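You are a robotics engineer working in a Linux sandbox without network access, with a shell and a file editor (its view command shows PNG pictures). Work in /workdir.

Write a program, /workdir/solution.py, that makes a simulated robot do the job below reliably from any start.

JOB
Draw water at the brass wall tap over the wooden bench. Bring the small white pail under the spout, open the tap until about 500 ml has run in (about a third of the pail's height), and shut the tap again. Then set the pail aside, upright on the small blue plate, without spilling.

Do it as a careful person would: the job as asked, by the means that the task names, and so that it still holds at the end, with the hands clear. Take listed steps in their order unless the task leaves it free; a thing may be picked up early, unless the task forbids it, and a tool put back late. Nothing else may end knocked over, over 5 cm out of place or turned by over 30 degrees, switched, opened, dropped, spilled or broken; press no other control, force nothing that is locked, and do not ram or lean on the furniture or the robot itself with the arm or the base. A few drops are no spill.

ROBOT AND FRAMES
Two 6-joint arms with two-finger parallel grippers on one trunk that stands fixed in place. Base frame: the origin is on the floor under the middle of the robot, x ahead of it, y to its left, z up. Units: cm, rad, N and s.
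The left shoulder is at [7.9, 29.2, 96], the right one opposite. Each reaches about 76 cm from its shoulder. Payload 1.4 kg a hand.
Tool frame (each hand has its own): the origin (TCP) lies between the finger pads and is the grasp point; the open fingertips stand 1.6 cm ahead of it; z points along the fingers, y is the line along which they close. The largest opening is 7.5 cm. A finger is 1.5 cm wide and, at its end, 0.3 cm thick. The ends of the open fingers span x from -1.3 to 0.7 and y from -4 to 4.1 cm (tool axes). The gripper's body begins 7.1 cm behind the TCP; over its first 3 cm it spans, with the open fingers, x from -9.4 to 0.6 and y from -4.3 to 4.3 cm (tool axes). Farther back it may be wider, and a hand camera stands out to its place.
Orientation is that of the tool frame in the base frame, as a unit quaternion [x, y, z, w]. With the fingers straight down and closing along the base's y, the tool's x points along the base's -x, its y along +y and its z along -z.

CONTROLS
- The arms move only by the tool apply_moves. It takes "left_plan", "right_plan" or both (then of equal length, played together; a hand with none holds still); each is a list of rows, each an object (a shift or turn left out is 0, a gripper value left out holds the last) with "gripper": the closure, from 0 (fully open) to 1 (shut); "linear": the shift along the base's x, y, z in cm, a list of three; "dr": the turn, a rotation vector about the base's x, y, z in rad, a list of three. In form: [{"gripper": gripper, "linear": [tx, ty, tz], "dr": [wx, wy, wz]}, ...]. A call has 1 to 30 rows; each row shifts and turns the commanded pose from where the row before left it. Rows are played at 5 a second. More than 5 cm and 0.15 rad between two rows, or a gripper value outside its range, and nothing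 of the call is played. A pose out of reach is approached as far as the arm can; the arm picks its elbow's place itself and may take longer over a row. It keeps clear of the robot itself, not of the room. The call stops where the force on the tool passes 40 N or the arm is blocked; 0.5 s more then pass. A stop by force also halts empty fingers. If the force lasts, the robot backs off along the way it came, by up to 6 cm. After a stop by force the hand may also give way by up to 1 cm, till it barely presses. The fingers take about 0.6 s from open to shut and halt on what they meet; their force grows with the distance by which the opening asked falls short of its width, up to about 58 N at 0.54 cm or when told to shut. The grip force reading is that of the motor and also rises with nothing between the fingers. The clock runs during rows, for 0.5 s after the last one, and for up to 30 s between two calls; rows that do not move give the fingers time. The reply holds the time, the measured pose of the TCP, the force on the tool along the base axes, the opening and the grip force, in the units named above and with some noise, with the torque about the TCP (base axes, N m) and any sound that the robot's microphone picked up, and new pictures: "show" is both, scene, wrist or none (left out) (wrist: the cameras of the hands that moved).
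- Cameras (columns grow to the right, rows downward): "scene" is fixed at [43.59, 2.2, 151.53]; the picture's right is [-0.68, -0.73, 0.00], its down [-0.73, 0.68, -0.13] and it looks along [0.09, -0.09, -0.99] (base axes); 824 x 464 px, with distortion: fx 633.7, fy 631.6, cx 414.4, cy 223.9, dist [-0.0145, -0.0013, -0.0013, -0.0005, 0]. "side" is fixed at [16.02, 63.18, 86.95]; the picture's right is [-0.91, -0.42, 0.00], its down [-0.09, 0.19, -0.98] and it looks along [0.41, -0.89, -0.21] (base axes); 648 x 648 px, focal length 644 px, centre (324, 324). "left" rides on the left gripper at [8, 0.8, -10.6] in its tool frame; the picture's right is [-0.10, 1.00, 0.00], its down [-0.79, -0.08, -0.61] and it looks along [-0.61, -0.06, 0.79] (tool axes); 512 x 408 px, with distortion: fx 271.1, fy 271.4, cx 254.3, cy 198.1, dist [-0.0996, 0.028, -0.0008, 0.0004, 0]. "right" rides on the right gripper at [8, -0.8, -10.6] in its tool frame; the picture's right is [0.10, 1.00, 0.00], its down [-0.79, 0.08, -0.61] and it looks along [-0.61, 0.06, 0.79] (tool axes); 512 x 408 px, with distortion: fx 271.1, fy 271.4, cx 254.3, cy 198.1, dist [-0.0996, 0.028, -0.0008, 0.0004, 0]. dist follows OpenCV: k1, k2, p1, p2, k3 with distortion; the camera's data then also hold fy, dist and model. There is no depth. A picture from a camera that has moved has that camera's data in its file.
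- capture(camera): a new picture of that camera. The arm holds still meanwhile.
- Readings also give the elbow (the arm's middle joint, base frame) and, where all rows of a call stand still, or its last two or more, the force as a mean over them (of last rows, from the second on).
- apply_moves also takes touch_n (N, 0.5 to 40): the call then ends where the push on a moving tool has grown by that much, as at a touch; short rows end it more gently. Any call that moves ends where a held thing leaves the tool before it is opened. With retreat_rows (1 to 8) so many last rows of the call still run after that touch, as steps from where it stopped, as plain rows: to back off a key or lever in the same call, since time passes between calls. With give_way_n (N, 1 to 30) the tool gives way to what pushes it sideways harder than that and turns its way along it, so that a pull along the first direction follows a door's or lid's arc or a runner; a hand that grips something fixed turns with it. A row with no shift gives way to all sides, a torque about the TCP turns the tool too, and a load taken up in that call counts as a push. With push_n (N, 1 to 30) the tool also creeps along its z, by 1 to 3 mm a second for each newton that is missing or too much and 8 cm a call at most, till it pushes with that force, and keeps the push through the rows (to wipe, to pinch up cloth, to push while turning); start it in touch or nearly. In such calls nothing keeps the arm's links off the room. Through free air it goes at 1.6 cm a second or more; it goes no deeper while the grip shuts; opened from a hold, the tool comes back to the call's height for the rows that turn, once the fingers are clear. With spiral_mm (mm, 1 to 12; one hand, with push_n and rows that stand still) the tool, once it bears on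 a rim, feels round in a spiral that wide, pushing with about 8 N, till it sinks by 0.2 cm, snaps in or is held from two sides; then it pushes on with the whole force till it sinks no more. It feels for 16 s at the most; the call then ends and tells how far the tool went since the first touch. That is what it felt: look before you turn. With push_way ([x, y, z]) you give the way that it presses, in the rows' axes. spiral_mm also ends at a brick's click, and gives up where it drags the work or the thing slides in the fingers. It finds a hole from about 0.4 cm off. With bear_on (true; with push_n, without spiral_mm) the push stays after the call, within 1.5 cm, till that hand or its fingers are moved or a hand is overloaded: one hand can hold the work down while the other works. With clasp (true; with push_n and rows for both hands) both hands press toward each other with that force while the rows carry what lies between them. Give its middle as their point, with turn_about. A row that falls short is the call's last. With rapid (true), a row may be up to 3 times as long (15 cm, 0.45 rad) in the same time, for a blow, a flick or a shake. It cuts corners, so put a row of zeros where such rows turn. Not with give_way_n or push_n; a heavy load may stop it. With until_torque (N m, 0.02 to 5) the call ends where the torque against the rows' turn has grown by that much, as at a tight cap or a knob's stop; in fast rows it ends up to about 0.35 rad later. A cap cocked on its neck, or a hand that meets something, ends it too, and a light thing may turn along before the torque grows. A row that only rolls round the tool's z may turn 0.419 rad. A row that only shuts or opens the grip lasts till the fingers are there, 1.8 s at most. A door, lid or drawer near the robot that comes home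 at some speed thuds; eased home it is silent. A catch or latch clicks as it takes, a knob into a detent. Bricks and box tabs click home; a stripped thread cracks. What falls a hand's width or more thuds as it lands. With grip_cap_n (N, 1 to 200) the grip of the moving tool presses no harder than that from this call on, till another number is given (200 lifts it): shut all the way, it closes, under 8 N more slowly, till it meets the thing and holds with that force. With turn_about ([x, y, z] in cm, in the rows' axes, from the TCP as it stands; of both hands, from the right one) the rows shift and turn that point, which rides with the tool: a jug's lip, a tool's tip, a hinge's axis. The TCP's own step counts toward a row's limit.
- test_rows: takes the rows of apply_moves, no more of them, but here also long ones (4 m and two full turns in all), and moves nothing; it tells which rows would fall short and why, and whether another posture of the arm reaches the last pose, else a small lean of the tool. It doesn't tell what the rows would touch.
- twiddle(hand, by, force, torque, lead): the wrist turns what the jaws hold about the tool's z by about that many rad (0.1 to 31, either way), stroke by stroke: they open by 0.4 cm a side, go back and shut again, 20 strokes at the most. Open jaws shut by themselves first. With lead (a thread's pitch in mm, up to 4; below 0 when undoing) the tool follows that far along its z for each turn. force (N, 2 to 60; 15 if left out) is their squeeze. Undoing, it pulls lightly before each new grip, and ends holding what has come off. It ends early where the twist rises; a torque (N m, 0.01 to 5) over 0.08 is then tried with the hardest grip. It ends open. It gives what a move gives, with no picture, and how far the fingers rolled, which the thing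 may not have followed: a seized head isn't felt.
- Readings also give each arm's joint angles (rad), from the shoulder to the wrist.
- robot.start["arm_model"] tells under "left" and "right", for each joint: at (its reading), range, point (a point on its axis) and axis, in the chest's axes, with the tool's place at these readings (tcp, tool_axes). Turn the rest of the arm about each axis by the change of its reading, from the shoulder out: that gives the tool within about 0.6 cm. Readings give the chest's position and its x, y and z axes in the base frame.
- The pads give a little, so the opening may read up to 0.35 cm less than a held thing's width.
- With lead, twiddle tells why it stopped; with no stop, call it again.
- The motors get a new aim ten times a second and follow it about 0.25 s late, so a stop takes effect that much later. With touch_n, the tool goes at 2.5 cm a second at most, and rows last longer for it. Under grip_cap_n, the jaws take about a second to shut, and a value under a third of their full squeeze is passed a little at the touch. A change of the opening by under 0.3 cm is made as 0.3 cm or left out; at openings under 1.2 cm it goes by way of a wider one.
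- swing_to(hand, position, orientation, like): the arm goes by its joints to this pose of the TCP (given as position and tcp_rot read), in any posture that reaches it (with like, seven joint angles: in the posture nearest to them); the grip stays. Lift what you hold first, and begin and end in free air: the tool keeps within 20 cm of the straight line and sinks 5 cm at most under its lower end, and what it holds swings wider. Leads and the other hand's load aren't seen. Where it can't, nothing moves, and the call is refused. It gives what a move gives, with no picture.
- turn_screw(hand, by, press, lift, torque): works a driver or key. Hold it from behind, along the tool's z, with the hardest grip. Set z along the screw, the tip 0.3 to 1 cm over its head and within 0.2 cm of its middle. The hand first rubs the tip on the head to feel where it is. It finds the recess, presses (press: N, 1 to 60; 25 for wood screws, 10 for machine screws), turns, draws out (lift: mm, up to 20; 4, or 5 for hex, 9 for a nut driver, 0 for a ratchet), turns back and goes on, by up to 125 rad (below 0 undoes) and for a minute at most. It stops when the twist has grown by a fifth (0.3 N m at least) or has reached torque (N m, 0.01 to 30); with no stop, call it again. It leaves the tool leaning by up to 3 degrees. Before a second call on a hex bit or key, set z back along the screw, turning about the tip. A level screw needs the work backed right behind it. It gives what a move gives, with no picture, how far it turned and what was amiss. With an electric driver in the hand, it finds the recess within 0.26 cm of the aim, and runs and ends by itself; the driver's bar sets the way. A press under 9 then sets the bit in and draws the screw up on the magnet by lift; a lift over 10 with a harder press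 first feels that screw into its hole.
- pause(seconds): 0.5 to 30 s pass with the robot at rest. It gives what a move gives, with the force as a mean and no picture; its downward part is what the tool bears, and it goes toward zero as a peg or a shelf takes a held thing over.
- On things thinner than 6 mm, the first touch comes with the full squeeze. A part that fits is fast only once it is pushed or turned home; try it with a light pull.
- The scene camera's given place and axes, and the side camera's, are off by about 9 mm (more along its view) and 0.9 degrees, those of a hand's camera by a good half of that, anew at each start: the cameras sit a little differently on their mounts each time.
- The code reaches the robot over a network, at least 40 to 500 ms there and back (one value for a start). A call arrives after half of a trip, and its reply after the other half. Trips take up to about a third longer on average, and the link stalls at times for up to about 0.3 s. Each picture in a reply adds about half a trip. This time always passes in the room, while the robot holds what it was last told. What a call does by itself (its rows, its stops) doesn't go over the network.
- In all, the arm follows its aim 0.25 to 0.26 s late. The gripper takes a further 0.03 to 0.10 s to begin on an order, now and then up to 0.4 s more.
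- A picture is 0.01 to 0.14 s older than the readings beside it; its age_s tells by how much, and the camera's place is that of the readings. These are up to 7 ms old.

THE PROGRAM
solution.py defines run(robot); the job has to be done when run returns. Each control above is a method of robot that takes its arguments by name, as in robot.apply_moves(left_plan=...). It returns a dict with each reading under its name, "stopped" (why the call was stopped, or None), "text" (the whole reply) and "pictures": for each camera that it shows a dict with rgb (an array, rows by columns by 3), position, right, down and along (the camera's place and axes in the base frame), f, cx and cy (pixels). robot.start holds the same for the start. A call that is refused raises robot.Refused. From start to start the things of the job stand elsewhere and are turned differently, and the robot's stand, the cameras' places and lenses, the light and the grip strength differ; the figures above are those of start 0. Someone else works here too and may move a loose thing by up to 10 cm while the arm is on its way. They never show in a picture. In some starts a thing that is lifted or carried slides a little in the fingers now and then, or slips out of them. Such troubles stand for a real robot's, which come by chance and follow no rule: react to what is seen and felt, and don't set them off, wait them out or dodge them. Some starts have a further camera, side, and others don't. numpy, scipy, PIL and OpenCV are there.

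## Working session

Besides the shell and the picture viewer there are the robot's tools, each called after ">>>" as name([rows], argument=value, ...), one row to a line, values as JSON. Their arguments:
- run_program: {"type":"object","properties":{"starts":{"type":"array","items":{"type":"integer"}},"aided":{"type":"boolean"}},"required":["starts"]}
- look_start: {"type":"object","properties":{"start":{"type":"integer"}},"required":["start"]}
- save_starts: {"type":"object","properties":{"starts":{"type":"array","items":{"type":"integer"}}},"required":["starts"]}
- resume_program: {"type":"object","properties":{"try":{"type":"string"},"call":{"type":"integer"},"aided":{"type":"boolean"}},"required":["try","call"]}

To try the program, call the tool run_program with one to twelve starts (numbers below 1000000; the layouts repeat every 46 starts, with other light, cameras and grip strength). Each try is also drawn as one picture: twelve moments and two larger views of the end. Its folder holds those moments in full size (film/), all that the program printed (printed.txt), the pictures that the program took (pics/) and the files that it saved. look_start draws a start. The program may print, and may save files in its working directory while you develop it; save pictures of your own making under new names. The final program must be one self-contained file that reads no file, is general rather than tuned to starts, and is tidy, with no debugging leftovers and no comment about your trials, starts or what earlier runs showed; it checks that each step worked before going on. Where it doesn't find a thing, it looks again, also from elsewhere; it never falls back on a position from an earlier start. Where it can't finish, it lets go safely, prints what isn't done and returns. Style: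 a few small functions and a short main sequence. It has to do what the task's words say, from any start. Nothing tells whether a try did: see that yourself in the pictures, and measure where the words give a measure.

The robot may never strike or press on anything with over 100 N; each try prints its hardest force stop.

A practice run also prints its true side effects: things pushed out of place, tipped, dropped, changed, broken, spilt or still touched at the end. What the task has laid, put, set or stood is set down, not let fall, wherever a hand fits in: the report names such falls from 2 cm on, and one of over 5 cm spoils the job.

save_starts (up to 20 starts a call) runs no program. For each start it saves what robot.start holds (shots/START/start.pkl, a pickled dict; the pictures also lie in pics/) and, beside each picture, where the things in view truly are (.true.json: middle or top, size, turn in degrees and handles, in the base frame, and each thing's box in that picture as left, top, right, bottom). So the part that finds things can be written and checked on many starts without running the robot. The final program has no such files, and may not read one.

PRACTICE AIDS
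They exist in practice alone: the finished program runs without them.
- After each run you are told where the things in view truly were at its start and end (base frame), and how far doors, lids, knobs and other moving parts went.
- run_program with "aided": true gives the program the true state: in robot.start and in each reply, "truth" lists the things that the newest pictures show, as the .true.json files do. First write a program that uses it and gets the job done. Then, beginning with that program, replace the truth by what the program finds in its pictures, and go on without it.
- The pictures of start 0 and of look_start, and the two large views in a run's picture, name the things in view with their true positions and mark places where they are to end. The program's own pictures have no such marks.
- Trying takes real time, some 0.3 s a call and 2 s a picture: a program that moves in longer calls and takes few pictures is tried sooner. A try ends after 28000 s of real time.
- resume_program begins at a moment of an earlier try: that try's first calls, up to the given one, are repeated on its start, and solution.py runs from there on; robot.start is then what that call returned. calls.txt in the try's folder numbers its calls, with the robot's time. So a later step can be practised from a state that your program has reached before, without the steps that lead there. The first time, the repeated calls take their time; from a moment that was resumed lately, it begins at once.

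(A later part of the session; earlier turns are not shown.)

```bash
cd /workdir && cat dbg.py sh.sh rv.py tr.py; ls runs | tail -20; ls
```

```text
# ---- debugging appendix
import pickle, sys, traceback
np.set_printoptions(precision=2, suppress=True, linewidth=200)
TR = {}; LOG = []; N = [0, 0]
def _caller():
    return '<'.join(f.name for f in traceback.extract_stack()[::-1][2:7] if f.name not in ('_go','_follow','_look','_play','_run','<module>','run','see','go','bring','_bring','<lambda>'))
_note0 = Job.note
def _note(self, reply):
    N[0] += 1
    ex = [l for l in reply['text'].split('\n') if not l.startswith(('left_', 'right_', 'chest', 'clock', 'stops so far')) and 'joints allow' not in l]
    if ex or reply['stopped']: print('    TEXT', N[0], reply['stopped'], str(ex)[:330])
    if reply.get('pictures'): TR.update({t['name']: t for t in reply.get('truth') or []}); self.fresh = [t['name'] for t in reply.get('truth') or []]
    if reply.get('pictures') and self.right.width < 2 and self.right.load is None and 'tap head' in self.fresh: print('    HEAD', N[0], reply['clock'], TR['tap head']['now'])
    if reply.get('pictures'): N[1] += 1
    return _note0(self, reply)
Job.note = _note
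_follow0 = Hand.follow
def _follow(self, poses, *a, **k):
    st = _follow0(self, poses, *a, **k); R = self.read(); s = self.side; r = self.job.readings
    print(' %3d %s t%.1f' % (N[0], s[0], r['clock']), _caller()[:22], 'to', poses[-1][:3, 3], 'err', R[:3, 3] - poses[-1][:3, 3], turn_of(R @ inv(poses[-1])).round(1), 'F', r[s + '_ft_force'], 'w', self.width, 'el', r[s + '_joint angles'][3], 'ht %.0f/%.0f' % (bearing(R[:2, 2]), np.degrees(np.arccos(-R[2, 2]))), 'lag', change(R, self.command).round(1))
    return st
Hand.follow = _follow
_bring0 = Hand.bring
def _bring(self, *a):
    ok = _bring0(self, *a)
    if not ok: print('LEVEL held up', N[0], _caller()[:20])
    return ok
Hand.bring = _bring
_grip0 = Hand.grip
def _grip(self, w):
    _grip0(self, w); print(' %3d %s grip' % (N[0], self.side[0]), w, '->', self.width, self.job.readings[self.side + '_finger_force'])
Hand.grip = _grip
_look0 = Job.look
def _look(self, hand, *a):
    prior = dict(fix=hand.fix.copy(), things=[(t.state.copy(), t.doubt.copy()) for t in (self.tap, self.plate, self.pail)], side=hand.side, names=[t.name for t in a[0]], sway=(a[1:] or [2.5])[0])
    v = _look0(self, hand, *a)
    prior.update(n=N[0], k=N[1], read=hand.read(), width=hand.width, who=_caller(), clock=self.readings['clock'], truth={k: TR[k] for k in self.fresh}, post=[t.state.copy() for t in (self.tap, self.plate, self.pail)], camera=v.camera, tips=np.median(hand.tips or [np.zeros(3)], axis=0))
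    LOG.append(prior)
    T = hand.read() @ hand.fix
    print('LOOK %d %s t%.1f' % (N[0], hand.side, self.readings['clock']), _caller()[:30], {k: float(x) for k, x in v.shares.items()}, 'fix', T[:3, 3] - hand.read()[:3, 3], turn_of(T @ inv(hand.read())), 'tips', v.shift)
    off = np.array(TR['tap head']['centre'][:2] + [0]) - [*self.tap.at[:2], 0] if 'tap head' in TR else np.zeros(3)
    o = '        '
    if self.tap in v.seen: o += 'head %.1f (true %s) anchor %s ' % (self.tap.state[5], TR.get('tap head', {}).get('now'), off[:2])
    if self.plate in v.seen: o += 'plate %s true %s ' % ((self.plate.at + off)[:2], TR.get('side plate', {}).get('centre'))
    if self.pail in v.seen:
        P = frame(self.pail.at, self.pail.state[3:]); t = TR.get('small berry pail', {})
        o += 'pail %s lean %.1f true %s %s' % (P[:3, 3] - 7 * P[:3, 2] + off, np.degrees(np.arccos(P[2, 2])), t.get('centre'), t.get('tilt'))
    print(o)
    return v
Job.look = _look
_run = run
def run(robot):
    TR.clear(); LOG.clear(); N[:] = [0, 0]
    TR.update({t['name']: t for t in robot.start.get('truth') or []})
    import contextlib, time; t0 = time.time(); c0 = time.process_time()
    with open('log.txt', 'w') as f, contextlib.redirect_stdout(f):
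        try: _run(robot)
        except Exception: traceback.print_exc(file=sys.stdout)
    print(''.join(l for l in open('log.txt') if l.startswith(('TROUBLE', 'Trace', '  File', 'LEVEL', 'Not', 'Done')) or 'Error' in l)[-1100:])
    import resource; print('real %.0f s, cpu %.0f s, %d MB' % (time.time() - t0, time.process_time() - c0, resource.getrusage(0).ru_maxrss / 1024))
    pickle.dump(LOG, open('log.pkl', 'wb'))
#!/bin/bash
# sh.sh run from to : compact log lines for calls in a range
awk -v a=$2 -v b=$3 '{n=($1=="LOOK"||$1=="TEXT"||$1=="HEAD")?$2:$1; if(n+0>0)c=n+0; if(c>=a&&c<=b)print}' runs/$1/log.txt | grep -v " watch<\| rest<\|stops so far" | sed -E 's/ +/ /g; s/\[ /[/g; s/ \]/]/g; s/ tips None//; s/anchor \[[^]]*\] //' | cut -c1-${4:-200}
"""python3 rv.py run [call numbers]: redo the vision of a run's looks and draw it"""
import sys,glob,pickle,time,importlib; from vt import *
def looks(run):
    L=pickle.load(open(glob.glob(f'runs/{run}*/log.pkl')[0],'rb')); d=glob.glob(f'runs/{run}*')[0]
    fs=sorted(f for f in glob.glob(d+'/pics/*.png') if not f.split('/')[-1].startswith('000'))
    for l in L:
        l['file']=fs[l['k']-1]; yield l
def redo(l):
    p=pic(l['file']); C=l['read']@l['fix']@frame(-l.get('tips',np.zeros(3)))@inv(l['read'])@cam(p); v=View(p,C)
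    th=things((0,0),(0,0),(0,0,0))
    for t,(s,d) in zip(th,l['things']): t.state,t.doubt=s.copy(),d.copy()
    v.seen=recognise(v,[t for t in th if t.name in l.get('names',[t.name])],[1.]*3+[l.get('sway',2.5)]*3); v.things=th
    return p,v
if __name__=='__main__':
    ims=[]
    for l in looks(sys.argv[1]):
        if len(sys.argv)>2 and str(l['n']) not in sys.argv[2:]: continue
        p,v=redo(l); im=drawn(p,v,v.seen); print(l['n'],l['file'],l['who'],{k:float(x) for k,x in v.shares.items()})
        cv2.putText(im,f"{l['n']} {l['who'][:20]} "+' '.join('%.2f'%x for x in v.shares.values()),(3,400),0,.45,(0,255,0),1); ims.append(im)
    mont(ims,'v/a.png',3 if len(ims)<=12 else 4,512 if len(ims)<=12 else 400)
import sys,pickle,numpy as np
for r in sys.argv[1:]:
    try: LOG=pickle.load(open(f'{r}/log.pkl','rb'))
    except Exception: continue
    o=[];last={}
    for e in LOG:
        for n in ('side plate','small berry pail'):
            t=e['truth'].get(n)
            if not t or (n!='side plate' and e['n']>12 and 'take' not in e['who'] and 'survey' not in e['who']): continue
            c=np.array(t['centre'][:2])
            if n not in last or np.linalg.norm(c-last[n])>(0.9 if n=='side plate' else 2):
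                o.append('%s%d%s(%.1f,%.1f)'%('PLATE ' if n=='side plate' else '',e['n'],e['who'][:2],*c)); last[n]=c
    print(r[5:],' '.join(o))
032_start36
032_start4
032_start41
032_start5
033_start18
034_start5
035_start5
036_start5
037_start10
037_start14
037_start16
037_start18
037_start24
037_start3
037_start31
037_start33
037_start36
037_start4
037_start41
037_start5
Ds.pkl
L.pkl
be.py
be2.py
be3.py
cal.py
dbg.py
eh.py
ev.py
ev2.py
exp1.py
exphead.py
geo.py
kin.py
lagq.py
lay.py
mech.py
mont.py
p1.py
p1_old.py
p2.py
p2_old.py
p2_v31.py
pics
plan.py
reach.py
reach2.py
runs
rv.py
sh.sh
shots
slide.py
sol_032.py
sol_037.py
sol_dev.py
solution.py
start0
t.py
tapfit.py
tr.py
v
vt.py
wg.py
wg2.py
wl.py
z1.py
```

```bash
cd /workdir && for s in 41 24 33; do echo "=== $s"; grep -n "TROUBLE\|LEVEL" runs/037_start$s/log.txt | cut -c1-200; done; grep -B6 "tap was not seen" runs/037_start41/log.txt runs/037_start24/log.txt | sed -E 's/ +/ /g' | cut -c1-260
```

```text
=== 41
114:LEVEL head -2.0
125:LEVEL 12.1 s, timed 290, gauge 308 (0.096)
151:TROUBLE 229.8 the tap was not seen between the fingers
158:LEVEL head -2.0
188:TROUBLE 280.0 the left arm stopped: stopped in row 10 (left hand): the force on the tool passed its limit at 42 N (the readings are from after the stop); the commanded pose is now the measured one
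222:TROUBLE 320.0 the fingers missed the pail's rim
254:TROUBLE 357.7 the fingers missed the pail's rim
288:TROUBLE 397.5 the fingers missed the pail's rim
313:TROUBLE 427.3 the left arm stopped: stopped in row 8 (left hand): the force on the tool passed its limit at 40 N (the readings are from after the stop); the commanded pose is now the measured one
=== 24
99:LEVEL head 3.1
111:LEVEL 12.4 s, timed 298, gauge 302 (0.087)
138:TROUBLE 245.1 the tap was not seen between the fingers
162:TROUBLE 270.0 the pail is not where it was
166:LEVEL head 2.5
224:LEVEL 21.2 s, timed 517, gauge 518 (0.089)
225:LEVEL off 0.4 lean 1.2
=== 33
20:TROUBLE 33.1 the pail has slid too far in the fingers
135:TROUBLE 207.4 the pail did not get to its place
162:TROUBLE 254.5 the pail is not where it was
186:TROUBLE 294.0 the pail is not where it was
210:TROUBLE 333.8 the pail is not where it was
234:TROUBLE 373.1 the pail is not where it was
runs/037_start41/log.txt- TEXT 128 None ['right hand out of reach, approached as far as the arm can: row 1 (row 1: the arm would meet the other arm; short by 0.8 cm and 0.017 rad)']
runs/037_start41/log.txt- 128 r t228.2 face_tap<check_shut<fi to [57.73 0.37 76.49] err [2. 0.88 4.9 ] [ 3.4 -1.3 0.1] F [3.0, 1.5, -1.3] w 7.5 el 1.597 ht 3/74 lag [-3.3 -1.4 -8.2 -6.3 1.2 -0.6]
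runs/037_start41/log.txt- TEXT 129 None ['right hand out of reach, approached as far as the arm can: row 1 (row 1: the arm would meet the other arm; short by 0.8 cm and 0.017 rad)']
runs/037_start41/log.txt- 129 r t229.0 face_tap<check_shut<fi to [57.73 0.37 76.49] err [1.99 0.88 4.9 ] [ 3.4 -1.3 0.1] F [2.2, 0.9, -1.0] w 7.5 el 1.597 ht 3/74 lag [ -5.3 -2.3 -13.1 -9.7 2.5 -0.6]
runs/037_start41/log.txt-LOOK 130 right t229.8 face_tap<check_shut<fill {'tap': 0.31} fix [ 0.85 0.77 -1.22] [-3.22 0.74 -1.34] tips None
runs/037_start41/log.txt- 
runs/037_start41/log.txt:TROUBLE 229.8 the tap was not seen between the fingers
--
runs/037_start24/log.txt- TEXT 114 None ['right hand out of reach, approached as far as the arm can: row 1 (row 1: the arm would meet the other arm; short by 0.8 cm and 0.017 rad)']
runs/037_start24/log.txt- 114 r t242.8 face_tap<check_shut<fi to [52.78 0.11 75.74] err [2.26 1.12 5.27] [ 3.3 -0.9 0.1] F [0.8, 0.1, 0.1] w 7.5 el 1.789 ht 4/73 lag [-4.6 -2.2 -9.5 -6.6 1.4 -0.1]
runs/037_start24/log.txt- TEXT 115 None ['right hand out of reach, approached as far as the arm can: row 1 (row 1: the arm would meet the other arm; short by 0.9 cm and 0.017 rad)']
runs/037_start24/log.txt- 115 r t243.9 face_tap<check_shut<fi to [52.78 0.11 75.74] err [2.26 1.12 5.27] [ 3.3 -0.9 0.1] F [0.3, 0.6, 0.7] w 7.5 el 1.789 ht 4/73 lag [ -6.9 -3.3 -14.8 -9.9 2.3 -0.1]
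runs/037_start24/log.txt-LOOK 116 right t245.1 face_tap<check_shut<fill {'tap': 0.21} fix [-0.6 -1.42 -0.63] [-1.28 -0.28 -2.34] tips None
runs/037_start24/log.txt- 
runs/037_start24/log.txt:TROUBLE 245.1 the tap was not seen between the fingers
```

```bash
cd /workdir && ./sh.sh 037_start41 108 134 300; echo; ./sh.sh 037_start24 100 120 300
```

```text
LOOK 108 right t196.7 hold<fill {'tap': 0.81, 'plate': 0.6, 'pail': 0.63} fix [-0.6 0.3 0.25] [-2.92 1.7 -0.47]
 head 0.0 (true -0.0) plate [53.55 9.47] true [53.7, 9.9, 46.2] pail [62.63 0.86 56.53] lean 15.4 true [63.0, 1.4, 55.5] 13
LOOK 109 right t198.2 measure<fill {'tap': 0.8, 'plate': 0.58, 'pail': 0.66} fix [-0.58 0.3 0.24] [-2.91 1.7 -0.47]
 head 0.0 (true -0.0) plate [53.57 9.46] true [53.7, 9.9, 46.2] pail [62.69 0.93 56.43] lean 15.3 true [63.0, 1.4, 55.5] 13
LEVEL 12.1 s, timed 290, gauge 308 (0.096)
 110 r grip 4.5 -> 4.5 0.1
 111 r t203.3 face_tap<work_tap<fill to [58.97 0.52 75.32] err [0.08 -0.17 0.07] [0. 0.9 0.4] F [-2.4, -1.9, 3.2] w 4.5 el 1.574 ht 2/74 lag [0.7 -0. 0.2 -0.1 -0.9 -0.4]
LOOK 112 right t204.1 face_tap<work_tap<fill {'tap': 0.84} fix [1.02 0.41 -1.24] [-3.02 0.95 -1.85] tips [-0.62 0.22 1.11]
 head 0.0 (true -0.0) 
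 113 r t205.5 face_tap<work_tap<fill to [61.56 0.61 75.95] err [0.02 0.16 0.44] [0.1 -1.2 -0.4] F [-5.9, -1.8, 2.9] w 4.5 el 1.452 ht 2/74 lag [0.7 -0.2 -0.2 -0.1 0.3 -0.]
LOOK 114 right t206.4 face_tap<work_tap<fill {'tap': 0.73} fix [0.85 0.69 -1.27] [-3.21 0.66 -1.4] tips [-0.63 0.23 1.12]
 head 0.0 (true -0.0) 
 115 r t208.2 work_tap<fill to [65.33 0.37 75.69] err [-0.02 0.12 -0.12] [0.2 0.2 0.] F [-7.0, -4.6, 4.3] w 4.5 el 1.218 ht 2/73 lag [0.7 -0.3 -0.1 -0.3 0.2 -0.1]
 116 r grip 0 -> 1.02 55.2
 117 r t211.4 work_tap<fill to [65.81 -1.35 75.58] err [0.04 -0.04 0.13] [-0.2 -0.3 -0.7] F [-7.8, -1.3, 3.4] w 1.02 el 1.353 ht 33/73 lag [0.7 -0.3 -0.3 0. 0.4 0.8]
 HEAD 118 212.3 31.5
 121 r t219.6 work_tap<fill to [65.32 2.03 75.58] err [-0.1 -1.05 -0.21] [-3.2 1.5 0.6] F [-16.2, -9.7, 8.7] w 1.12 el 1.084 ht -4/71 lag [0.8 0.8 -0. 3.5 -1.3 -0.]
 122 r t220.8 work_tap<fill to [65.3 0.47 75.58] err [0.09 0.13 -0.09] [-0.4 -1. -1.] F [-0.2, 2.1, 1.9] w 1.02 el 1.197 ht 1/74 lag [0.7 0.6 0.1 3.9 -0. 1.1]
 123 r grip 4.5 -> 4.51 0.1
 124 r t224.1 let_go<work_tap<fill to [59.65 1.17 81.21] err [-0.09 -0.4 -1.59] [-0.2 1.4 0.2] F [4.1, 2.6, -2.6] w 4.51 el 1.59 ht 4/72 lag [0.8 0.4 1.7 0.9 -1.6 -0.6]
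 125 r t225.3 let_go<work_tap<fill to [59.65 1.17 81.21] err [0.12 0.01 0.06] [0.4 0. -0.1] F [4.6, 2.2, -2.6] w 4.51 el 1.59 ht 3/73 lag [0.7 0.3 1.7 0.6 -1.6 -0.4]
 126 r grip 7.5 -> 7.5 0.1
 TEXT 127 None ['right hand out of reach, approached as far as the arm can: row 2 (row 2: the arm would meet the other arm; short by 1.9 cm and 0.017 rad)']
 127 r t227.4 face_tap<check_shut<fi to [57.73 0.37 76.49] err [2. 0.88 4.9] [3.5 -1.4 0.2] F [2.5, 1.1, 0.1] w 7.5 el 1.597 ht 3/74 lag [-1.3 -0.5 -3.3 -2.9 -0.2 -0.5]
 TEXT 128 None ['right hand out of reach, approached as far as the arm can: row 1 (row 1: the arm would meet the other arm; short by 0.8 cm and 0.017 rad)']
 128 r t228.2 face_tap<check_shut<fi to [57.73 0.37 76.49] err [2. 0.88 4.9] [3.4 -1.3 0.1] F [3.0, 1.5, -1.3] w 7.5 el 1.597 ht 3/74 lag [-3.3 -1.4 -8.2 -6.3 1.2 -0.6]
 TEXT 129 None ['right hand out of reach, approached as far as the arm can: row 1 (row 1: the arm would meet the other arm; short by 0.8 cm and 0.017 rad)']
 129 r t229.0 face_tap<check_shut<fi to [57.73 0.37 76.49] err [1.99 0.88 4.9] [3.4 -1.3 0.1] F [2.2, 0.9, -1.0] w 7.5 el 1.597 ht 3/74 lag [-5.3 -2.3 -13.1 -9.7 2.5 -0.6]
LOOK 130 right t229.8 face_tap<check_shut<fill {'tap': 0.31} fix [0.85 0.77 -1.22] [-3.22 0.74 -1.34]
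 
TROUBLE 229.8 the tap was not seen between the fingers
 TEXT 131 None ['right hand out of reach, approached as far as the arm can: row 1 (row 1: the arm would meet the other arm; short by 0.9 cm and 0.017 rad)']
 131 r t230.8 face_tap<check_shut<cl to [57.73 0.37 76.49] err [1.98 0.89 4.89] [3.4 -1.3 0.1] F [1.7, 1.5, -1.9] w 7.5 el 1.597 ht 3/74 lag [-7.3 -3.2 -17.9 -13.1 3.8 -0.7]
 132 r t232.4 face_tap<check_shut<cl to [57.73 0.37 76.49] err [0.22 0.14 1.09] [0.7 -0.6 -0.] F [1.3, -0.8, 3.2] w 7.5 el 1.653 ht 2/73 lag [-7.5 -3.3 -19. -13.8 4.4 -0.6]
 133 r t233.4 face_tap<check_shut<cl to [57.73 0.37 76.49] err [-0.16 -0.09 -0.13] [0.2 0.2 0.] F [-0.6, -0.2, 3.0] w 7.5 el 1.66 ht 2/73 lag [-7.3 -3.2 -18.9 -14. 4.2 -0.5]
LOOK 134 right t234.2 face_tap<check_shut<clear {'tap': 0.82} fix [0.64 0.36 -1.56] [-3.03 -0.31 -1.69]
 head -2.0 (true -0.0) 
LEVEL head -2.0

 100 r t217.3 work_tap<fill to [60.38 0.11 74.94] err [-0. 0.19 0.2] [0.6 -0.7 -0.2] F [-4.0, -2.6, 3.3] w 4.49 el 1.503 ht 3/72 lag [0. -0.4 -0.3 -0.9 1.2 0.4]
 101 r t218.7 work_tap<fill to [60.38 0.11 74.94] err [0.14 0.01 -0.08] [0. 0.2 0.1] F [-1.5, 0.6, 2.2] w 4.49 el 1.494 ht 3/71 lag [-0.1 -0.4 -0.2 -0.9 1. 0.3]
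 102 r grip 0 -> 1.01 56.2
 103 r t222.9 work_tap<fill to [61. -1.57 74.8] err [-0.04 -0.14 0.14] [-0.4 -1. -0.9] F [-4.4, 0.6, 1.3] w 1.01 el 1.632 ht 34/72 lag [-0. -0.3 -0.3 -0.8 1.1 1.]
 HEAD 104 224.0 31.6
 107 r t231.8 work_tap<fill to [60.47 1.73 74.8] err [-0.09 -1.09 -0.12] [-2.7 1.5 0.8] F [-15.0, -12.1, 9.8] w 1.07 el 1.393 ht -3/70 lag [0.1 0.8 -0.2 2.7 -0.2 0.1]
 108 r t233.3 work_tap<fill to [60.46 0.18 74.8] err [0.08 0.17 -0.07] [-1. -0.7 -1.9] F [-2.3, -0.1, 3.2] w 1.03 el 1.461 ht 1/72 lag [-0. 0.6 -0.1 3.7 0.7 2.1]
 109 r grip 4.5 -> 4.51 0.0
 110 r t237.2 let_go<work_tap<fill to [54.94 1.11 80.7] err [-0.11 -0.37 -1.48] [-0.4 1.5 0.4] F [2.9, 1.7, -2.2] w 4.51 el 1.789 ht 4/71 lag [-0. 0.1 1.2 0.6 -0.6 -0.2]
 111 r t238.7 let_go<work_tap<fill to [54.94 1.11 80.7] err [0.03 0.09 0.2] [0.5 -0.3 -0.2] F [2.6, 2.7, -2.7] w 4.51 el 1.789 ht 4/72 lag [-0.1 0. 1. 0.1 -0.3 0.]
 112 r grip 7.5 -> 7.5 0.2
 TEXT 113 None ['right hand out of reach, approached as far as the arm can: row 2 (row 2: the arm would meet the other arm; short by 2.0 cm and 0.017 rad)']
 113 r t241.7 face_tap<check_shut<fi to [52.78 0.11 75.74] err [2.26 1.12 5.28] [3.3 -0.9 0.1] F [0.7, 0.6, 0.0] w 7.5 el 1.789 ht 4/73 lag [-2.3 -1. -4.2 -3.2 0.5 -0.]
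 TEXT 114 None ['right hand out of reach, approached as far as the arm can: row 1 (row 1: the arm would meet the other arm; short by 0.8 cm and 0.017 rad)']
 114 r t242.8 face_tap<check_shut<fi to [52.78 0.11 75.74] err [2.26 1.12 5.27] [3.3 -0.9 0.1] F [0.8, 0.1, 0.1] w 7.5 el 1.789 ht 4/73 lag [-4.6 -2.2 -9.5 -6.6 1.4 -0.1]
 TEXT 115 None ['right hand out of reach, approached as far as the arm can: row 1 (row 1: the arm would meet the other arm; short by 0.9 cm and 0.017 rad)']
 115 r t243.9 face_tap<check_shut<fi to [52.78 0.11 75.74] err [2.26 1.12 5.27] [3.3 -0.9 0.1] F [0.3, 0.6, 0.7] w 7.5 el 1.789 ht 4/73 lag [-6.9 -3.3 -14.8 -9.9 2.3 -0.1]
LOOK 116 right t245.1 face_tap<check_shut<fill {'tap': 0.21} fix [-0.6 -1.42 -0.63] [-1.28 -0.28 -2.34]
 
TROUBLE 245.1 the tap was not seen between the fingers
 TEXT 117 None ['right hand out of reach, approached as far as the arm can: row 1 (row 1: the arm would meet the other arm; short by 0.9 cm and 0.017 rad)']
 117 r t246.5 face_tap<check_shut<cl to [52.78 0.11 75.74] err [2.25 1.12 5.26] [3.3 -0.9 0.1] F [-0.3, -0.9, -0.5] w 7.5 el 1.789 ht 4/73 lag [-9.1 -4.4 -20. -13.3 3.2 -0.2]
 TEXT 118 None ['right hand out of reach, approached as far as the arm can: row 1 (row 1: the arm would meet the other arm; short by 0.9 cm and 0.017 rad)']
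 118 r t247.6 face_tap<check_shut<cl to [52.78 0.11 75.74] err [2.25 1.12 5.26] [3.4 -0.9 0.2] F [2.3, 0.0, 0.9] w 7.5 el 1.791 ht 4/73 lag [-11.4 -5.5 -25.3 -16.7 4.1 -0.4]
 TEXT 119 None ['right hand out of reach, approached as far as the arm can: row 1 (row 1: the arm would meet the other arm; short by 0.8 cm and 0.017 rad)']
 119 r t248.8 face_tap<check_shut<cl to [52.78 0.11 75.74] err [2.25 1.12 5.26] [3.4 -0.9 0.2] F [-0.6, 0.3, 0.4] w 7.5 el 1.791 ht 4/73 lag [-13.6 -6.7 -30.6 -20. 5.1 -0.6]
LOOK 120 right t249.9 face_tap<check_shut<clear {'tap': 0.22} fix [-0.59 -1.42 -0.63] [-1.28 -0.29 -2.34]
 
```

```bash
cd /workdir && ./sh.sh 037_start41 134 160 260
```

```text
LOOK 134 right t234.2 face_tap<check_shut<clear {'tap': 0.82} fix [0.64 0.36 -1.56] [-3.03 -0.31 -1.69]
 head -2.0 (true -0.0) 
LEVEL head -2.0
 136 l t243.9 set_down<clear to [63.12 7.99 57.07] err [1. -0.4 2.48] [-1.5 -2.7 -0.8] F [-7.1, 3.4, 2.4] w 1.01 el 1.031 ht -6/55 lag [2.2 -0.8 2.7 -2.1 -4.8 0.3]
 137 l t246.1 relax<set_down<clear to [64.12 7.59 59.55] err [-0.22 0.04 -0.29] [0.1 0.4 0.2] F [-5.2, 2.4, 3.3] w 1.01 el 1.028 ht -5/54 lag [0.2 -0. 0.3 -0.1 -0.4 -0.2]
 138 l grip 4.5 -> 4.51 0.4
 139 l t249.8 let_go<set_down<clear to [59.48 8. 67.21] err [-0.92 0.25 -1.47] [1.2 2.1 -0.4] F [4.4, -1.4, -3.3] w 4.51 el 1.557 ht -5/53 lag [0.8 -0.1 1.4 -0.6 -1.5 0.1]
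 140 l t251.0 let_go<set_down<clear to [59.48 8. 67.21] err [-0.2 0.07 0.04] [0. -0.2 0.2] F [3.4, -1.3, -3.5] w 4.51 el 1.571 ht -6/56 lag [1. -0.2 1.4 -0.7 -1.4 -0.]
 141 l grip 7.5 -> 7.5 0.0
LOOK 146 right t261.0 survey<_run_code {'tap': 0.76, 'plate': 0.63, 'pail': 0.8} fix [-1.54 -0.47 -0.82] [-4.39 -1.8 0.65]
 head 0.0 (true -0.0) plate [54.54 7.29] true [53.9, 9.6, 47.2] pail [64.42 1.42 53.35] lean 6.3 true [64.1, 2.1, 53.0] 11
 148 l grip 6 -> 6.0 0.2
 149 l t269.5 approach<take<fetch to [62.03 9.72 72.08] err [0.57 -0.06 1.] [-0.9 -1.4 -0.] F [-13.9, 5.0, 2.8] w 6.0 el 0.503 ht -6/27 lag [-0.1 0.1 -0.5 0.6 0.7 0.]
 150 l t270.6 approach<take<fetch to [62.03 9.72 72.08] err [0.08 -0.09 0.02] [0.3 -0.1 0.2] F [-11.1, 4.4, 3.4] w 6.0 el 0.422 ht -4/26 lag [-0.2 0.2 -0.6 0.3 0.7 -0.2]
LOOK 151 left t271.5 approach<take<fetch {'tap': 0.56, 'plate': 0.0, 'pail': 0.81} fix [-0.28 2.19 -0.01] [-0.25 1.81 2.89] tips [-0.26 -0.21 -0.26]
 head -0.0 (true -0.0) pail [64.45 1.97 53.12] lean 10.8 true [64.1, 2.1, 53.0] 11
 TEXT 152 None ['left hand out of reach, approached as far as the arm can: row 2 (row 2: the arm is stretched; short by 2.4 cm and 0.035 rad)']
 152 l t273.8 approach<take<fetch to [62.2 7.05 65.97] err [-0.99 2.55 4.16] [-1.6 -1.8 2.3] F [-7.9, 4.2, 1.3] w 6.0 el 0.363 ht -3/24 lag [1.1 -2.5 -4.4 1.7 1.8 -2.4]
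 TEXT 153 None ['left hand out of reach, approached as far as the arm can: row 1 (row 1: the arm is stretched; short by 0.5 cm and 0.0 rad)']
 153 l t274.6 approach<take<fetch to [62.2 7.05 65.97] err [-1.06 2.46 4.11] [-1.6 -1.8 2.3] F [-8.5, 4.5, 1.8] w 6.0 el 0.361 ht -3/24 lag [2.2 -4.9 -8.5 3.3 3.6 -4.8]
 TEXT 154 None ['left hand out of reach, approached as far as the arm can: row 1 (row 1: the arm is stretched; short by 0.6 cm and 0.0 rad)']
 154 l t275.4 approach<take<fetch to [62.2 7.05 65.97] err [-1.07 2.4 4.05] [-1.7 -1.7 2.2] F [-3.3, 1.5, 0.5] w 6.0 el 0.361 ht -3/24 lag [3.3 -7.3 -12.6 5. 5.3 -6.9]
LOOK 155 left t276.2 approach<take<fetch {'tap': 0.41, 'plate': 0.02, 'pail': 0.8} fix [-0.28 2.12 -0.01] [-0.16 1.87 2.55]
 pail [64.73 1.69 53.14] lean 10.7 true [64.1, 2.1, 53.0] 11
 TEXT 156 stopped in row 10 (left hand): the force on the tool passed its limit at 42 N (the readings are from after the stop); the commanded pose is now the measured one ['left hand out of reach, approached as far as the arm can: row 9 (row 9: the arm is stre
 156 l t280.0 take<fetch to [68.03 6.17 58.32] err [-0.7 0.23 7.72] [0.7 7.3 -0.4] F [-1.2, 1.2, -1.9] w 6.0 el 0.241 ht -3/45 lag [0. 0. 0. 0. 0. -0.]
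TROUBLE 280.0 the left arm stopped: stopped in row 10 (left hand): the force on the tool passed its limit at 42 N (the readings are from after the stop); the commanded pose is now the measured one
 158 l grip 4.5 -> 4.45 0.1
 159 l t284.4 let_go<clear to [63.74 5.95 76.] err [0.23 0.35 -0.8] [0.1 -0.7 0.3] F [9.2, -4.0, -3.3] w 4.46 el 1.1 ht -4/47 lag [-0.8 0.3 -0.9 1. 2.1 0.4]
 160 l grip 7.5 -> 7.47 0.1
```

```bash
cd /workdir && grep -n "TROUBLE\|LEVEL\|TEXT" runs/037_start10/log.txt | cut -c1-220; ./sh.sh 037_start10 135 200 260
```

```text
116:LEVEL head -0.6
125:LEVEL 12.2 s, timed 293, gauge 334 (0.082)
146:LEVEL head -1.8
154:LEVEL 17.9 s, timed 490, gauge 424 (0.094)
175:LEVEL head -6.3
182:LEVEL 21.0 s, timed 498, gauge 473 (0.086)
209:LEVEL held up 175 hold<carry<serve
216:    TEXT 181 stopped in row 4 (left hand): the force on the tool passed its limit at 40 N (the readings are from after the stop); the commanded pose is now the measured one ['stopped in row 4 (left hand): the force o
218:TROUBLE 327.7 the left arm stopped: stopped in row 4 (left hand): the force on the tool passed its limit at 40 N (the readings are from after the stop); the commanded pose is now the measured one
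275:LEVEL 21.0 s, timed 473, gauge 462 (0.095)
276:LEVEL off 1.0 lean 1.5
 135 r t250.4 face_tap<work_tap<fill to [57.21 -0.06 74.06] err [-0.16 0.37 0.16] [-0.3 -0.8 0.3] F [-3.6, -2.2, 2.9] w 4.48 el 1.623 ht 1/71 lag [0.1 -0.4 -0.1 0.1 0.4 -0.8]
LOOK 136 right t251.2 face_tap<work_tap<fill {'tap': 0.74} fix [0.94 -1.17 0.66] [-0.06 -1.89 -0.45] tips [-0.36 -0.18 -0.28]
 head 0.0 (true 0.0) 
 137 r t253.2 work_tap<fill to [60.98 -0.22 73.76] err [0.05 -0.06 0.07] [0.3 0.1 -0.8] F [-4.2, -2.4, 3.1] w 4.48 el 1.426 ht -0/70 lag [0.1 -0.3 -0.2 -0.2 0.4 -0.]
 138 r grip 0 -> 1.03 54.8
 139 r t256.7 work_tap<fill to [61.44 -1.87 73.75] err [0.16 0.22 -0.14] [1. -0. -2.] F [3.4, 5.2, 0.0] w 1.03 el 1.571 ht 31/70 lag [-0.1 -0.7 0. -1.5 -0.2 1.5]
 HEAD 140 257.5 30.2
 141 r t260.0 work_tap<fill to [61.02 1.49 73.75] err [-0.22 -1.18 0.07] [-3.6 1.6 2.5] F [-9.7, -8.5, 7.3] w 1.06 el 1.333 ht -5/68 lag [0.2 0.5 -0.1 2.2 -0.9 -0.9]
 142 r t261.3 work_tap<fill to [60.99 -0.06 73.75] err [-0.02 0.14 -0.02] [-1.8 -0.6 -1.4] F [-2.9, -0.2, 3.6] w 1.03 el 1.391 ht -2/70 lag [0.2 0.3 -0. 4.1 -0.1 0.5]
 143 r grip 4.5 -> 4.52 0.1
 144 r t264.8 let_go<work_tap<fill to [55.48 0.64 79.64] err [-0.08 -0.22 -1.2] [-0. 0.7 0.4] F [4.7, 2.3, -3.3] w 4.52 el 1.728 ht 1/70 lag [0. 0. 1.1 0.6 -0.9 -0.7]
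 145 r grip 7.5 -> 7.49 0.1
 146 r t267.6 face_tap<check_shut<fi to [53.38 -0.22 74.56] err [0.27 0.25 1.42] [1.2 -1.1 -0.5] F [0.7, -0.5, 1.9] w 7.49 el 1.798 ht 0/71 lag [-0.2 -0.2 -0.3 -0.5 0. -0.1]
 147 r t268.9 face_tap<check_shut<fi to [53.38 -0.22 74.56] err [-0.13 -0.14 -0.21] [-0.2 -0.2 -0.1] F [-0.8, -1.5, 2.2] w 7.49 el 1.798 ht 0/70 lag [-0.1 -0.1 -0. -0.3 0.2 0.]
LOOK 148 right t269.7 face_tap<check_shut<fill {'tap': 0.83} fix [1.14 -1.26 0.61] [-0.01 -1.61 -0.92]
 head -6.3 (true -0.0) 
LEVEL head -6.3
 149 l t271.3 hold<fill to [59.9 7.15 60.79] err [-0. 0.11 -0.46] [0.6 0.2 0.2] F [2.1, -0.6, -7.6] w 0.8 el 1.44 ht -22/62 lag [3.3 -1.8 6.6 -5.2 -8.5 -0.4]
LOOK 151 right t275.6 hold<fill {'tap': 0.93, 'plate': 0.44, 'pail': 0.73} fix [0.37 -0.68 0.9] [0.66 -1.27 -1.81]
 head 0.0 (true -0.0) plate [50.66 5.16] true [50.4, 5.0, 46.2] pail [58.21 1.5 55.78] lean 12.2 true [57.9, 1.3, 55.6] 11
LOOK 152 right t277.0 measure<fill {'tap': 0.93, 'plate': 0.44, 'pail': 0.73} fix [0.39 -0.66 0.9] [0.65 -1.27 -1.81]
 head 0.0 (true -0.0) plate [50.67 5.17] true [50.4, 5.0, 46.2] pail [58.22 1.53 55.78] lean 12.2 true [57.9, 1.3, 55.6] 11
LEVEL 21.0 s, timed 498, gauge 473 (0.086)
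 153 l t279.4 hold<fill to [59.47 7.37 60.36] err [0.08 0.22 0.46] [0.1 -0.7 -0.1] F [3.7, -1.5, -10.2] w 0.8 el 1.466 ht -20/59 lag [3.2 -2.1 6.1 -5.1 -7.9 -0.3]
 154 l t281.3 hold<fill to [59.03 7.46 60.38] err [-0.35 0.07 -0.06] [0.4 0. 0.] F [-2.0, 1.7, -4.8] w 0.8 el 1.466 ht -17/55 lag [3.6 -2.1 6.2 -5.2 -8.2 -0.3]
 155 l t283.2 hold<fill to [58.59 7.53 60.43] err [-0.08 0.1 0.07] [0.4 -0.3 0.1] F [-1.1, 0.6, -5.8] w 0.8 el 1.454 ht -15/53 lag [3.7 -2.2 6.1 -5.3 -8. -0.3]
 156 l t285.0 hold<fill to [58.15 7.58 60.49] err [0.07 0.07 0.18] [-0. -0.3 0.1] F [-3.8, 2.5, -4.6] w 0.8 el 1.435 ht -12/50 lag [3.6 -2.3 5.9 -5. -7.8 -0.3]
LOOK 157 right t285.9 hold<fill {'tap': 0.92, 'plate': 0.41, 'pail': 0.67} fix [0.31 -0.72 0.97] [0.68 -1.27 -1.81]
 head 0.0 (true -0.0) plate [50.52 5.12] true [50.4, 5.0, 46.2] pail [56.71 2.31 55.96] lean 1.2 true [56.4, 2.1, 55.8] 1
 158 l t288.3 hold<carry to [57.87 7.84 60.88] err [0.1 -0.06 0.39] [-0.5 -0.4 -0.] F [-0.6, 0.7, -7.6] w 0.8 el 1.421 ht -11/47 lag [3.5 -2.2 5.5 -4.5 -7.4 -0.2]
 159 l t290.1 hold<carry to [57.57 8.08 61.09] err [-0.06 -0.03 0.13] [-0.3 -0.3 0.1] F [2.9, -0.2, -8.9] w 0.8 el 1.389 ht -9/44 lag [3.6 -2.2 5.4 -4.3 -7.1 -0.3]
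 160 l t292.0 hold<carry to [57.28 8.32 61.31] err [0.33 -0.14 0.53] [-0.6 -0.8 -0.] F [-1.8, -0.1, -6.2] w 0.8 el 1.339 ht -8/41 lag [3.3 -2. 4.9 -3.7 -6.3 -0.4]
 161 l t293.6 hold<carry to [57.28 8.32 61.31] err [0.2 -0.05 0.47] [-0.3 -0.2 -0.1] F [1.2, -0.5, -7.8] w 0.8 el 1.333 ht -8/40 lag [3.1 -2. 4.4 -3.4 -6.1 -0.3]
 162 l t295.5 hold<carry to [57.01 8.54 61.53] err [0.35 -0.23 0.58] [-0.6 -1.1 -0.] F [-2.6, 3.0, -4.7] w 0.8 el 1.286 ht -5/38 lag [2.7 -1.7 3.8 -2.8 -4.9 -0.3]
 163 l t297.1 hold<carry to [57.01 8.54 61.53] err [0.36 -0.24 0.76] [-0.3 -0.3 -0.2] F [-0.1, -0.4, -4.8] w 0.8 el 1.269 ht -5/37 lag [2.3 -1.5 3.1 -2.6 -4.7 -0.2]
 164 l t298.7 hold<carry to [57.01 8.54 61.53] err [0.25 -0.08 0.37] [0.2 -0.6 0.1] F [0.1, 0.7, -2.1] w 0.8 el 1.274 ht -4/37 lag [2.1 -1.4 2.7 -2.8 -4.1 -0.3]
LOOK 165 right t299.6 hold<carry<serve {'tap': 0.87, 'plate': 0.43, 'pail': 0.71} fix [0.41 -0.7 0.91] [0.69 -1.25 -1.83]
 head 0.0 (true -0.0) plate [50.57 5.12] true [50.4, 5.0, 46.2] pail [55.16 3.97 56.37] lean 12.6 true [54.6, 3.7, 56.8] 15
 166 l t301.8 hold<carry to [56.38 8.95 61.53] err [-0.41 0.15 -0.76] [0.3 0.8 0.] F [-0.3, -0.4, -5.7] w 0.8 el 1.316 ht -4/36 lag [2.6 -1.6 3.6 -3. -5. -0.4]
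 167 l t303.4 hold<carry to [56.38 8.95 61.53] err [-0.41 0.11 -0.78] [0. 0.5 -0.] F [5.1, -2.1, -8.9] w 0.8 el 1.325 ht -4/36 lag [3. -1.7 4.4 -3. -5.5 -0.3]
 168 l t305.0 hold<carry to [56.38 8.95 61.53] err [-0.06 0.02 -0.13] [0.1 0.4 -0.] F [2.1, -0.5, -8.7] w 0.8 el 1.318 ht -4/36 lag [3.1 -1.7 4.6 -3.1 -5.8 -0.3]
 169 l t306.8 hold<carry to [55.58 9.41 61.32] err [0.43 -0.31 0.4] [-0.5 -0.8 -0.1] F [9.5, -4.0, -12.9] w 0.8 el 1.361 ht -4/37 lag [2.6 -1.4 4.1 -2.7 -5. -0.2]
 170 l t308.4 hold<carry to [55.58 9.41 61.32] err [0.34 -0.23 0.27] [-0.3 -1.1 0.1] F [0.4, 0.0, -6.7] w 0.8 el 1.368 ht -4/37 lag [2.3 -1.2 3.9 -2.4 -3.9 -0.3]
LOOK 171 right t309.2 hold<carry<serve {'tap': 0.89, 'plate': 0.41, 'pail': 0.67} fix [0.48 -0.69 0.85] [0.68 -1.27 -1.83]
 head 0.0 (true -0.0) plate [50.63 5.11] true [50.4, 5.0, 46.2] pail [53.92 4.99 56.05] lean 13.9 true [53.3, 4.4, 56.5] 15
 172 l t311.5 hold<carry to [55.13 9.9 61.18] err [0.82 -0.57 0.01] [-0.8 -2.5 1.] F [12.8, -8.2, -18.2] w 0.84 el 1.442 ht -5/41 lag [1.4 -0.7 3.8 -1.5 -1.5 -1.3]
 173 l t313.3 hold<carry to [55.13 9.9 61.18] err [1.18 -0.4 0.72] [-1.1 -2.8 1.4] F [14.1, -8.4, -20.0] w 0.91 el 1.449 ht -5/41 lag [0.2 -0.3 3.1 -0.4 1.3 -2.7]
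 174 l t315.2 hold<carry to [55.13 9.9 61.18] err [1.17 -0.36 0.75] [-1. -2.6 1.1] F [15.6, -11.0, -21.3] w 0.91 el 1.445 ht -5/41 lag [-0.9 0. 2.3 0.5 3.9 -3.7]
 175 l t317.0 hold<carry<serve to [58.2 8. 65.47] err [-1.89 1.36 -3.09] [1.9 3.2 1.3] F [-4.2, 1.2, -5.2] w 0.87 el 1.377 ht -3/38 lag [1.9 -1.4 3.1 -1.9 -3.2 -1.3]
LEVEL held up 175 hold<carry<serve
LOOK 176 right t317.9 hold<carry<serve {'tap': 0.93, 'plate': 0.39, 'pail': 0.68} fix [0.45 -0.7 0.88] [0.67 -1.28 -1.81]
 head 0.0 (true -0.0) plate [50.6 5.1] true [50.4, 5.0, 46.2] pail [54.13 5.5 56.35] lean 16.4 true [53.4, 5.0, 56.9] 19
 177 l t320.4 hold<carry to [55.42 9.87 61.38] err [0.89 -0.37 0.42] [0.4 -2.7 1.] F [10.3, -6.6, -13.3] w 0.91 el 1.456 ht -6/41 lag [1. -1. 2.6 -2.3 -0.6 -2.1]
 178 l t322.2 hold<carry to [55.42 9.87 61.38] err [0.9 -0.32 0.35] [-0.8 -2.1 0.8] F [8.7, -7.0, -14.6] w 0.91 el 1.454 ht -8/41 lag [0.1 -0.7 2.3 -1.6 1.5 -2.8]
 179 l t324.0 hold<carry to [55.42 9.87 61.38] err [0.9 -0.33 0.38] [-1.1 -2.1 0.8] F [16.9, -11.5, -21.4] w 0.91 el 1.456 ht -8/41 lag [-0.8 -0.3 1.9 -0.5 3.5 -3.6]
 180 l t326.3 hold<carry to [54.51 10.39 60.21] err [1.85 -0.78 1.29] [-1.2 -4.1 1.1] F [19.0, -13.8, -21.7] w 1.06 el 1.518 ht -11/44 lag [-2.6 0.5 0.6 0.7 7.5 -4.8]
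 TEXT 181 stopped in row 4 (left hand): the force on the tool passed its limit at 40 N (the readings are from after the stop); the commanded pose is now the measured one ['stopped in row 4 (left hand): the force on the tool passed its limit at 40 N (the readin
 181 l t327.7 hold<carry to [54.51 10.39 60.21] err [0.57 -0.26 -0.3] [0.8 -2. 1.6] F [0.0, -0.9, -3.0] w 0.84 el 1.518 ht -9/41 lag [0. 0. 0. 0. -0. 0.]
TROUBLE 327.7 the left arm stopped: stopped in row 4 (left hand): the force on the tool passed its limit at 40 N (the readings are from after the stop); the commanded pose is now the measured one
 183 l t335.2 set_down<clear to [54.54 10.49 57.38] err [0.04 -0.06 0.24] [0.7 1. -0.5] F [-4.2, 1.0, 2.9] w 0.84 el 1.599 ht -17/48 lag [0.9 -0.6 0.4 -2. -3.2 1.3]
 184 l t337.1 relax<set_down<clear to [54.58 10.43 57.62] err [0.02 0.12 0.02] [-0.1 0.2 -0.6] F [1.7, -1.6, -5.6] w 0.84 el 1.6 ht -18/48 lag [-0. -0.1 -0. 0.1 -0.2 0.6]
 185 l grip 4.5 -> 4.52 0.1
 186 l t340.8 let_go<set_down<clear to [50.31 11.56 65.73] err [0.93 -0.14 0.73] [-0.8 -1.1 0.] F [2.2, -0.2, -3.7] w 4.52 el 1.984 ht -19/49 lag [-0.9 0.2 -0.8 1.4 0.6 0.7]
 187 l grip 7.5 -> 7.49 0.1
LOOK 192 right t350.5 survey<_run_code {'tap': 0.94, 'plate': 0.71, 'pail': 0.8} fix [-0.28 -0.89 1.26] [0.26 -1.7 -1.55]
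 head 0.0 (true -0.0) plate [51.09 4.02] true [51.5, 4.5, 46.2] pail [51.43 4.36 53.] lean 1.8 true [51.8, 4.6, 52.7] 0
 194 l grip 6 -> 6.0 0.0
 195 l t358.6 approach<take<fetch to [50.44 9.98 70.75] err [-0.21 0.34 0.12] [0.1 0.6 -0.1] F [-3.5, 1.9, 2.9] w 6.0 el 1.719 ht -26/30 lag [-1. 0.3 -1.8 2.2 1.2 0.1]
LOOK 196 left t359.5 approach<take<fetch {'tap': 0.44, 'plate': 0.05, 'pail': 0.87} fix [0.01 0.11 0.07] [2.13 -0.34 -0.19]
 pail [50.76 5.39 52.71] lean 0.6 true [51.8, 4.6, 52.7] 0
 197 l t362.0 approach<take<fetch to [49.92 9.8 64.29] err [0.11 -0.01 0.25] [-0.3 -0.3 -0.2] F [-3.0, 2.8, 3.0] w 6.0 el 1.665 ht -24/30 lag [-1.1 0.3 -2.1 2.5 1.5 0.4]
LOOK 198 left t362.9 approach<take<fetch {'tap': 0.15, 'plate': 0.14, 'pail': 0.83} fix [-0.01 0.05 0.15] [2.25 -0.32 -0.58]
 pail [50.9 5.07 52.63] lean 1.6 true [51.8, 4.6, 52.7] 0
 199 l t367.5 take<fetch to [54.68 9.72 57.01] err [0.63 -0.18 0.45] [-0.3 -0.5 0.7] F [-2.0, 1.0, 4.9] w 6.0 el 1.614 ht -14/60 lag [-0.6 0.2 -0.4 0.3 0.5 -0.7]
 200 l t368.6 take<fetch to [54.68 9.72 57.01] err [0.76 -0.21 0.56] [-0.5 -1.5 0.6] F [-1.3, 0.7, 6.6] w 6.0 el 1.614 ht -14/61 lag [-1.4 0.4 -1. 0.8 1.9 -1.3]
```

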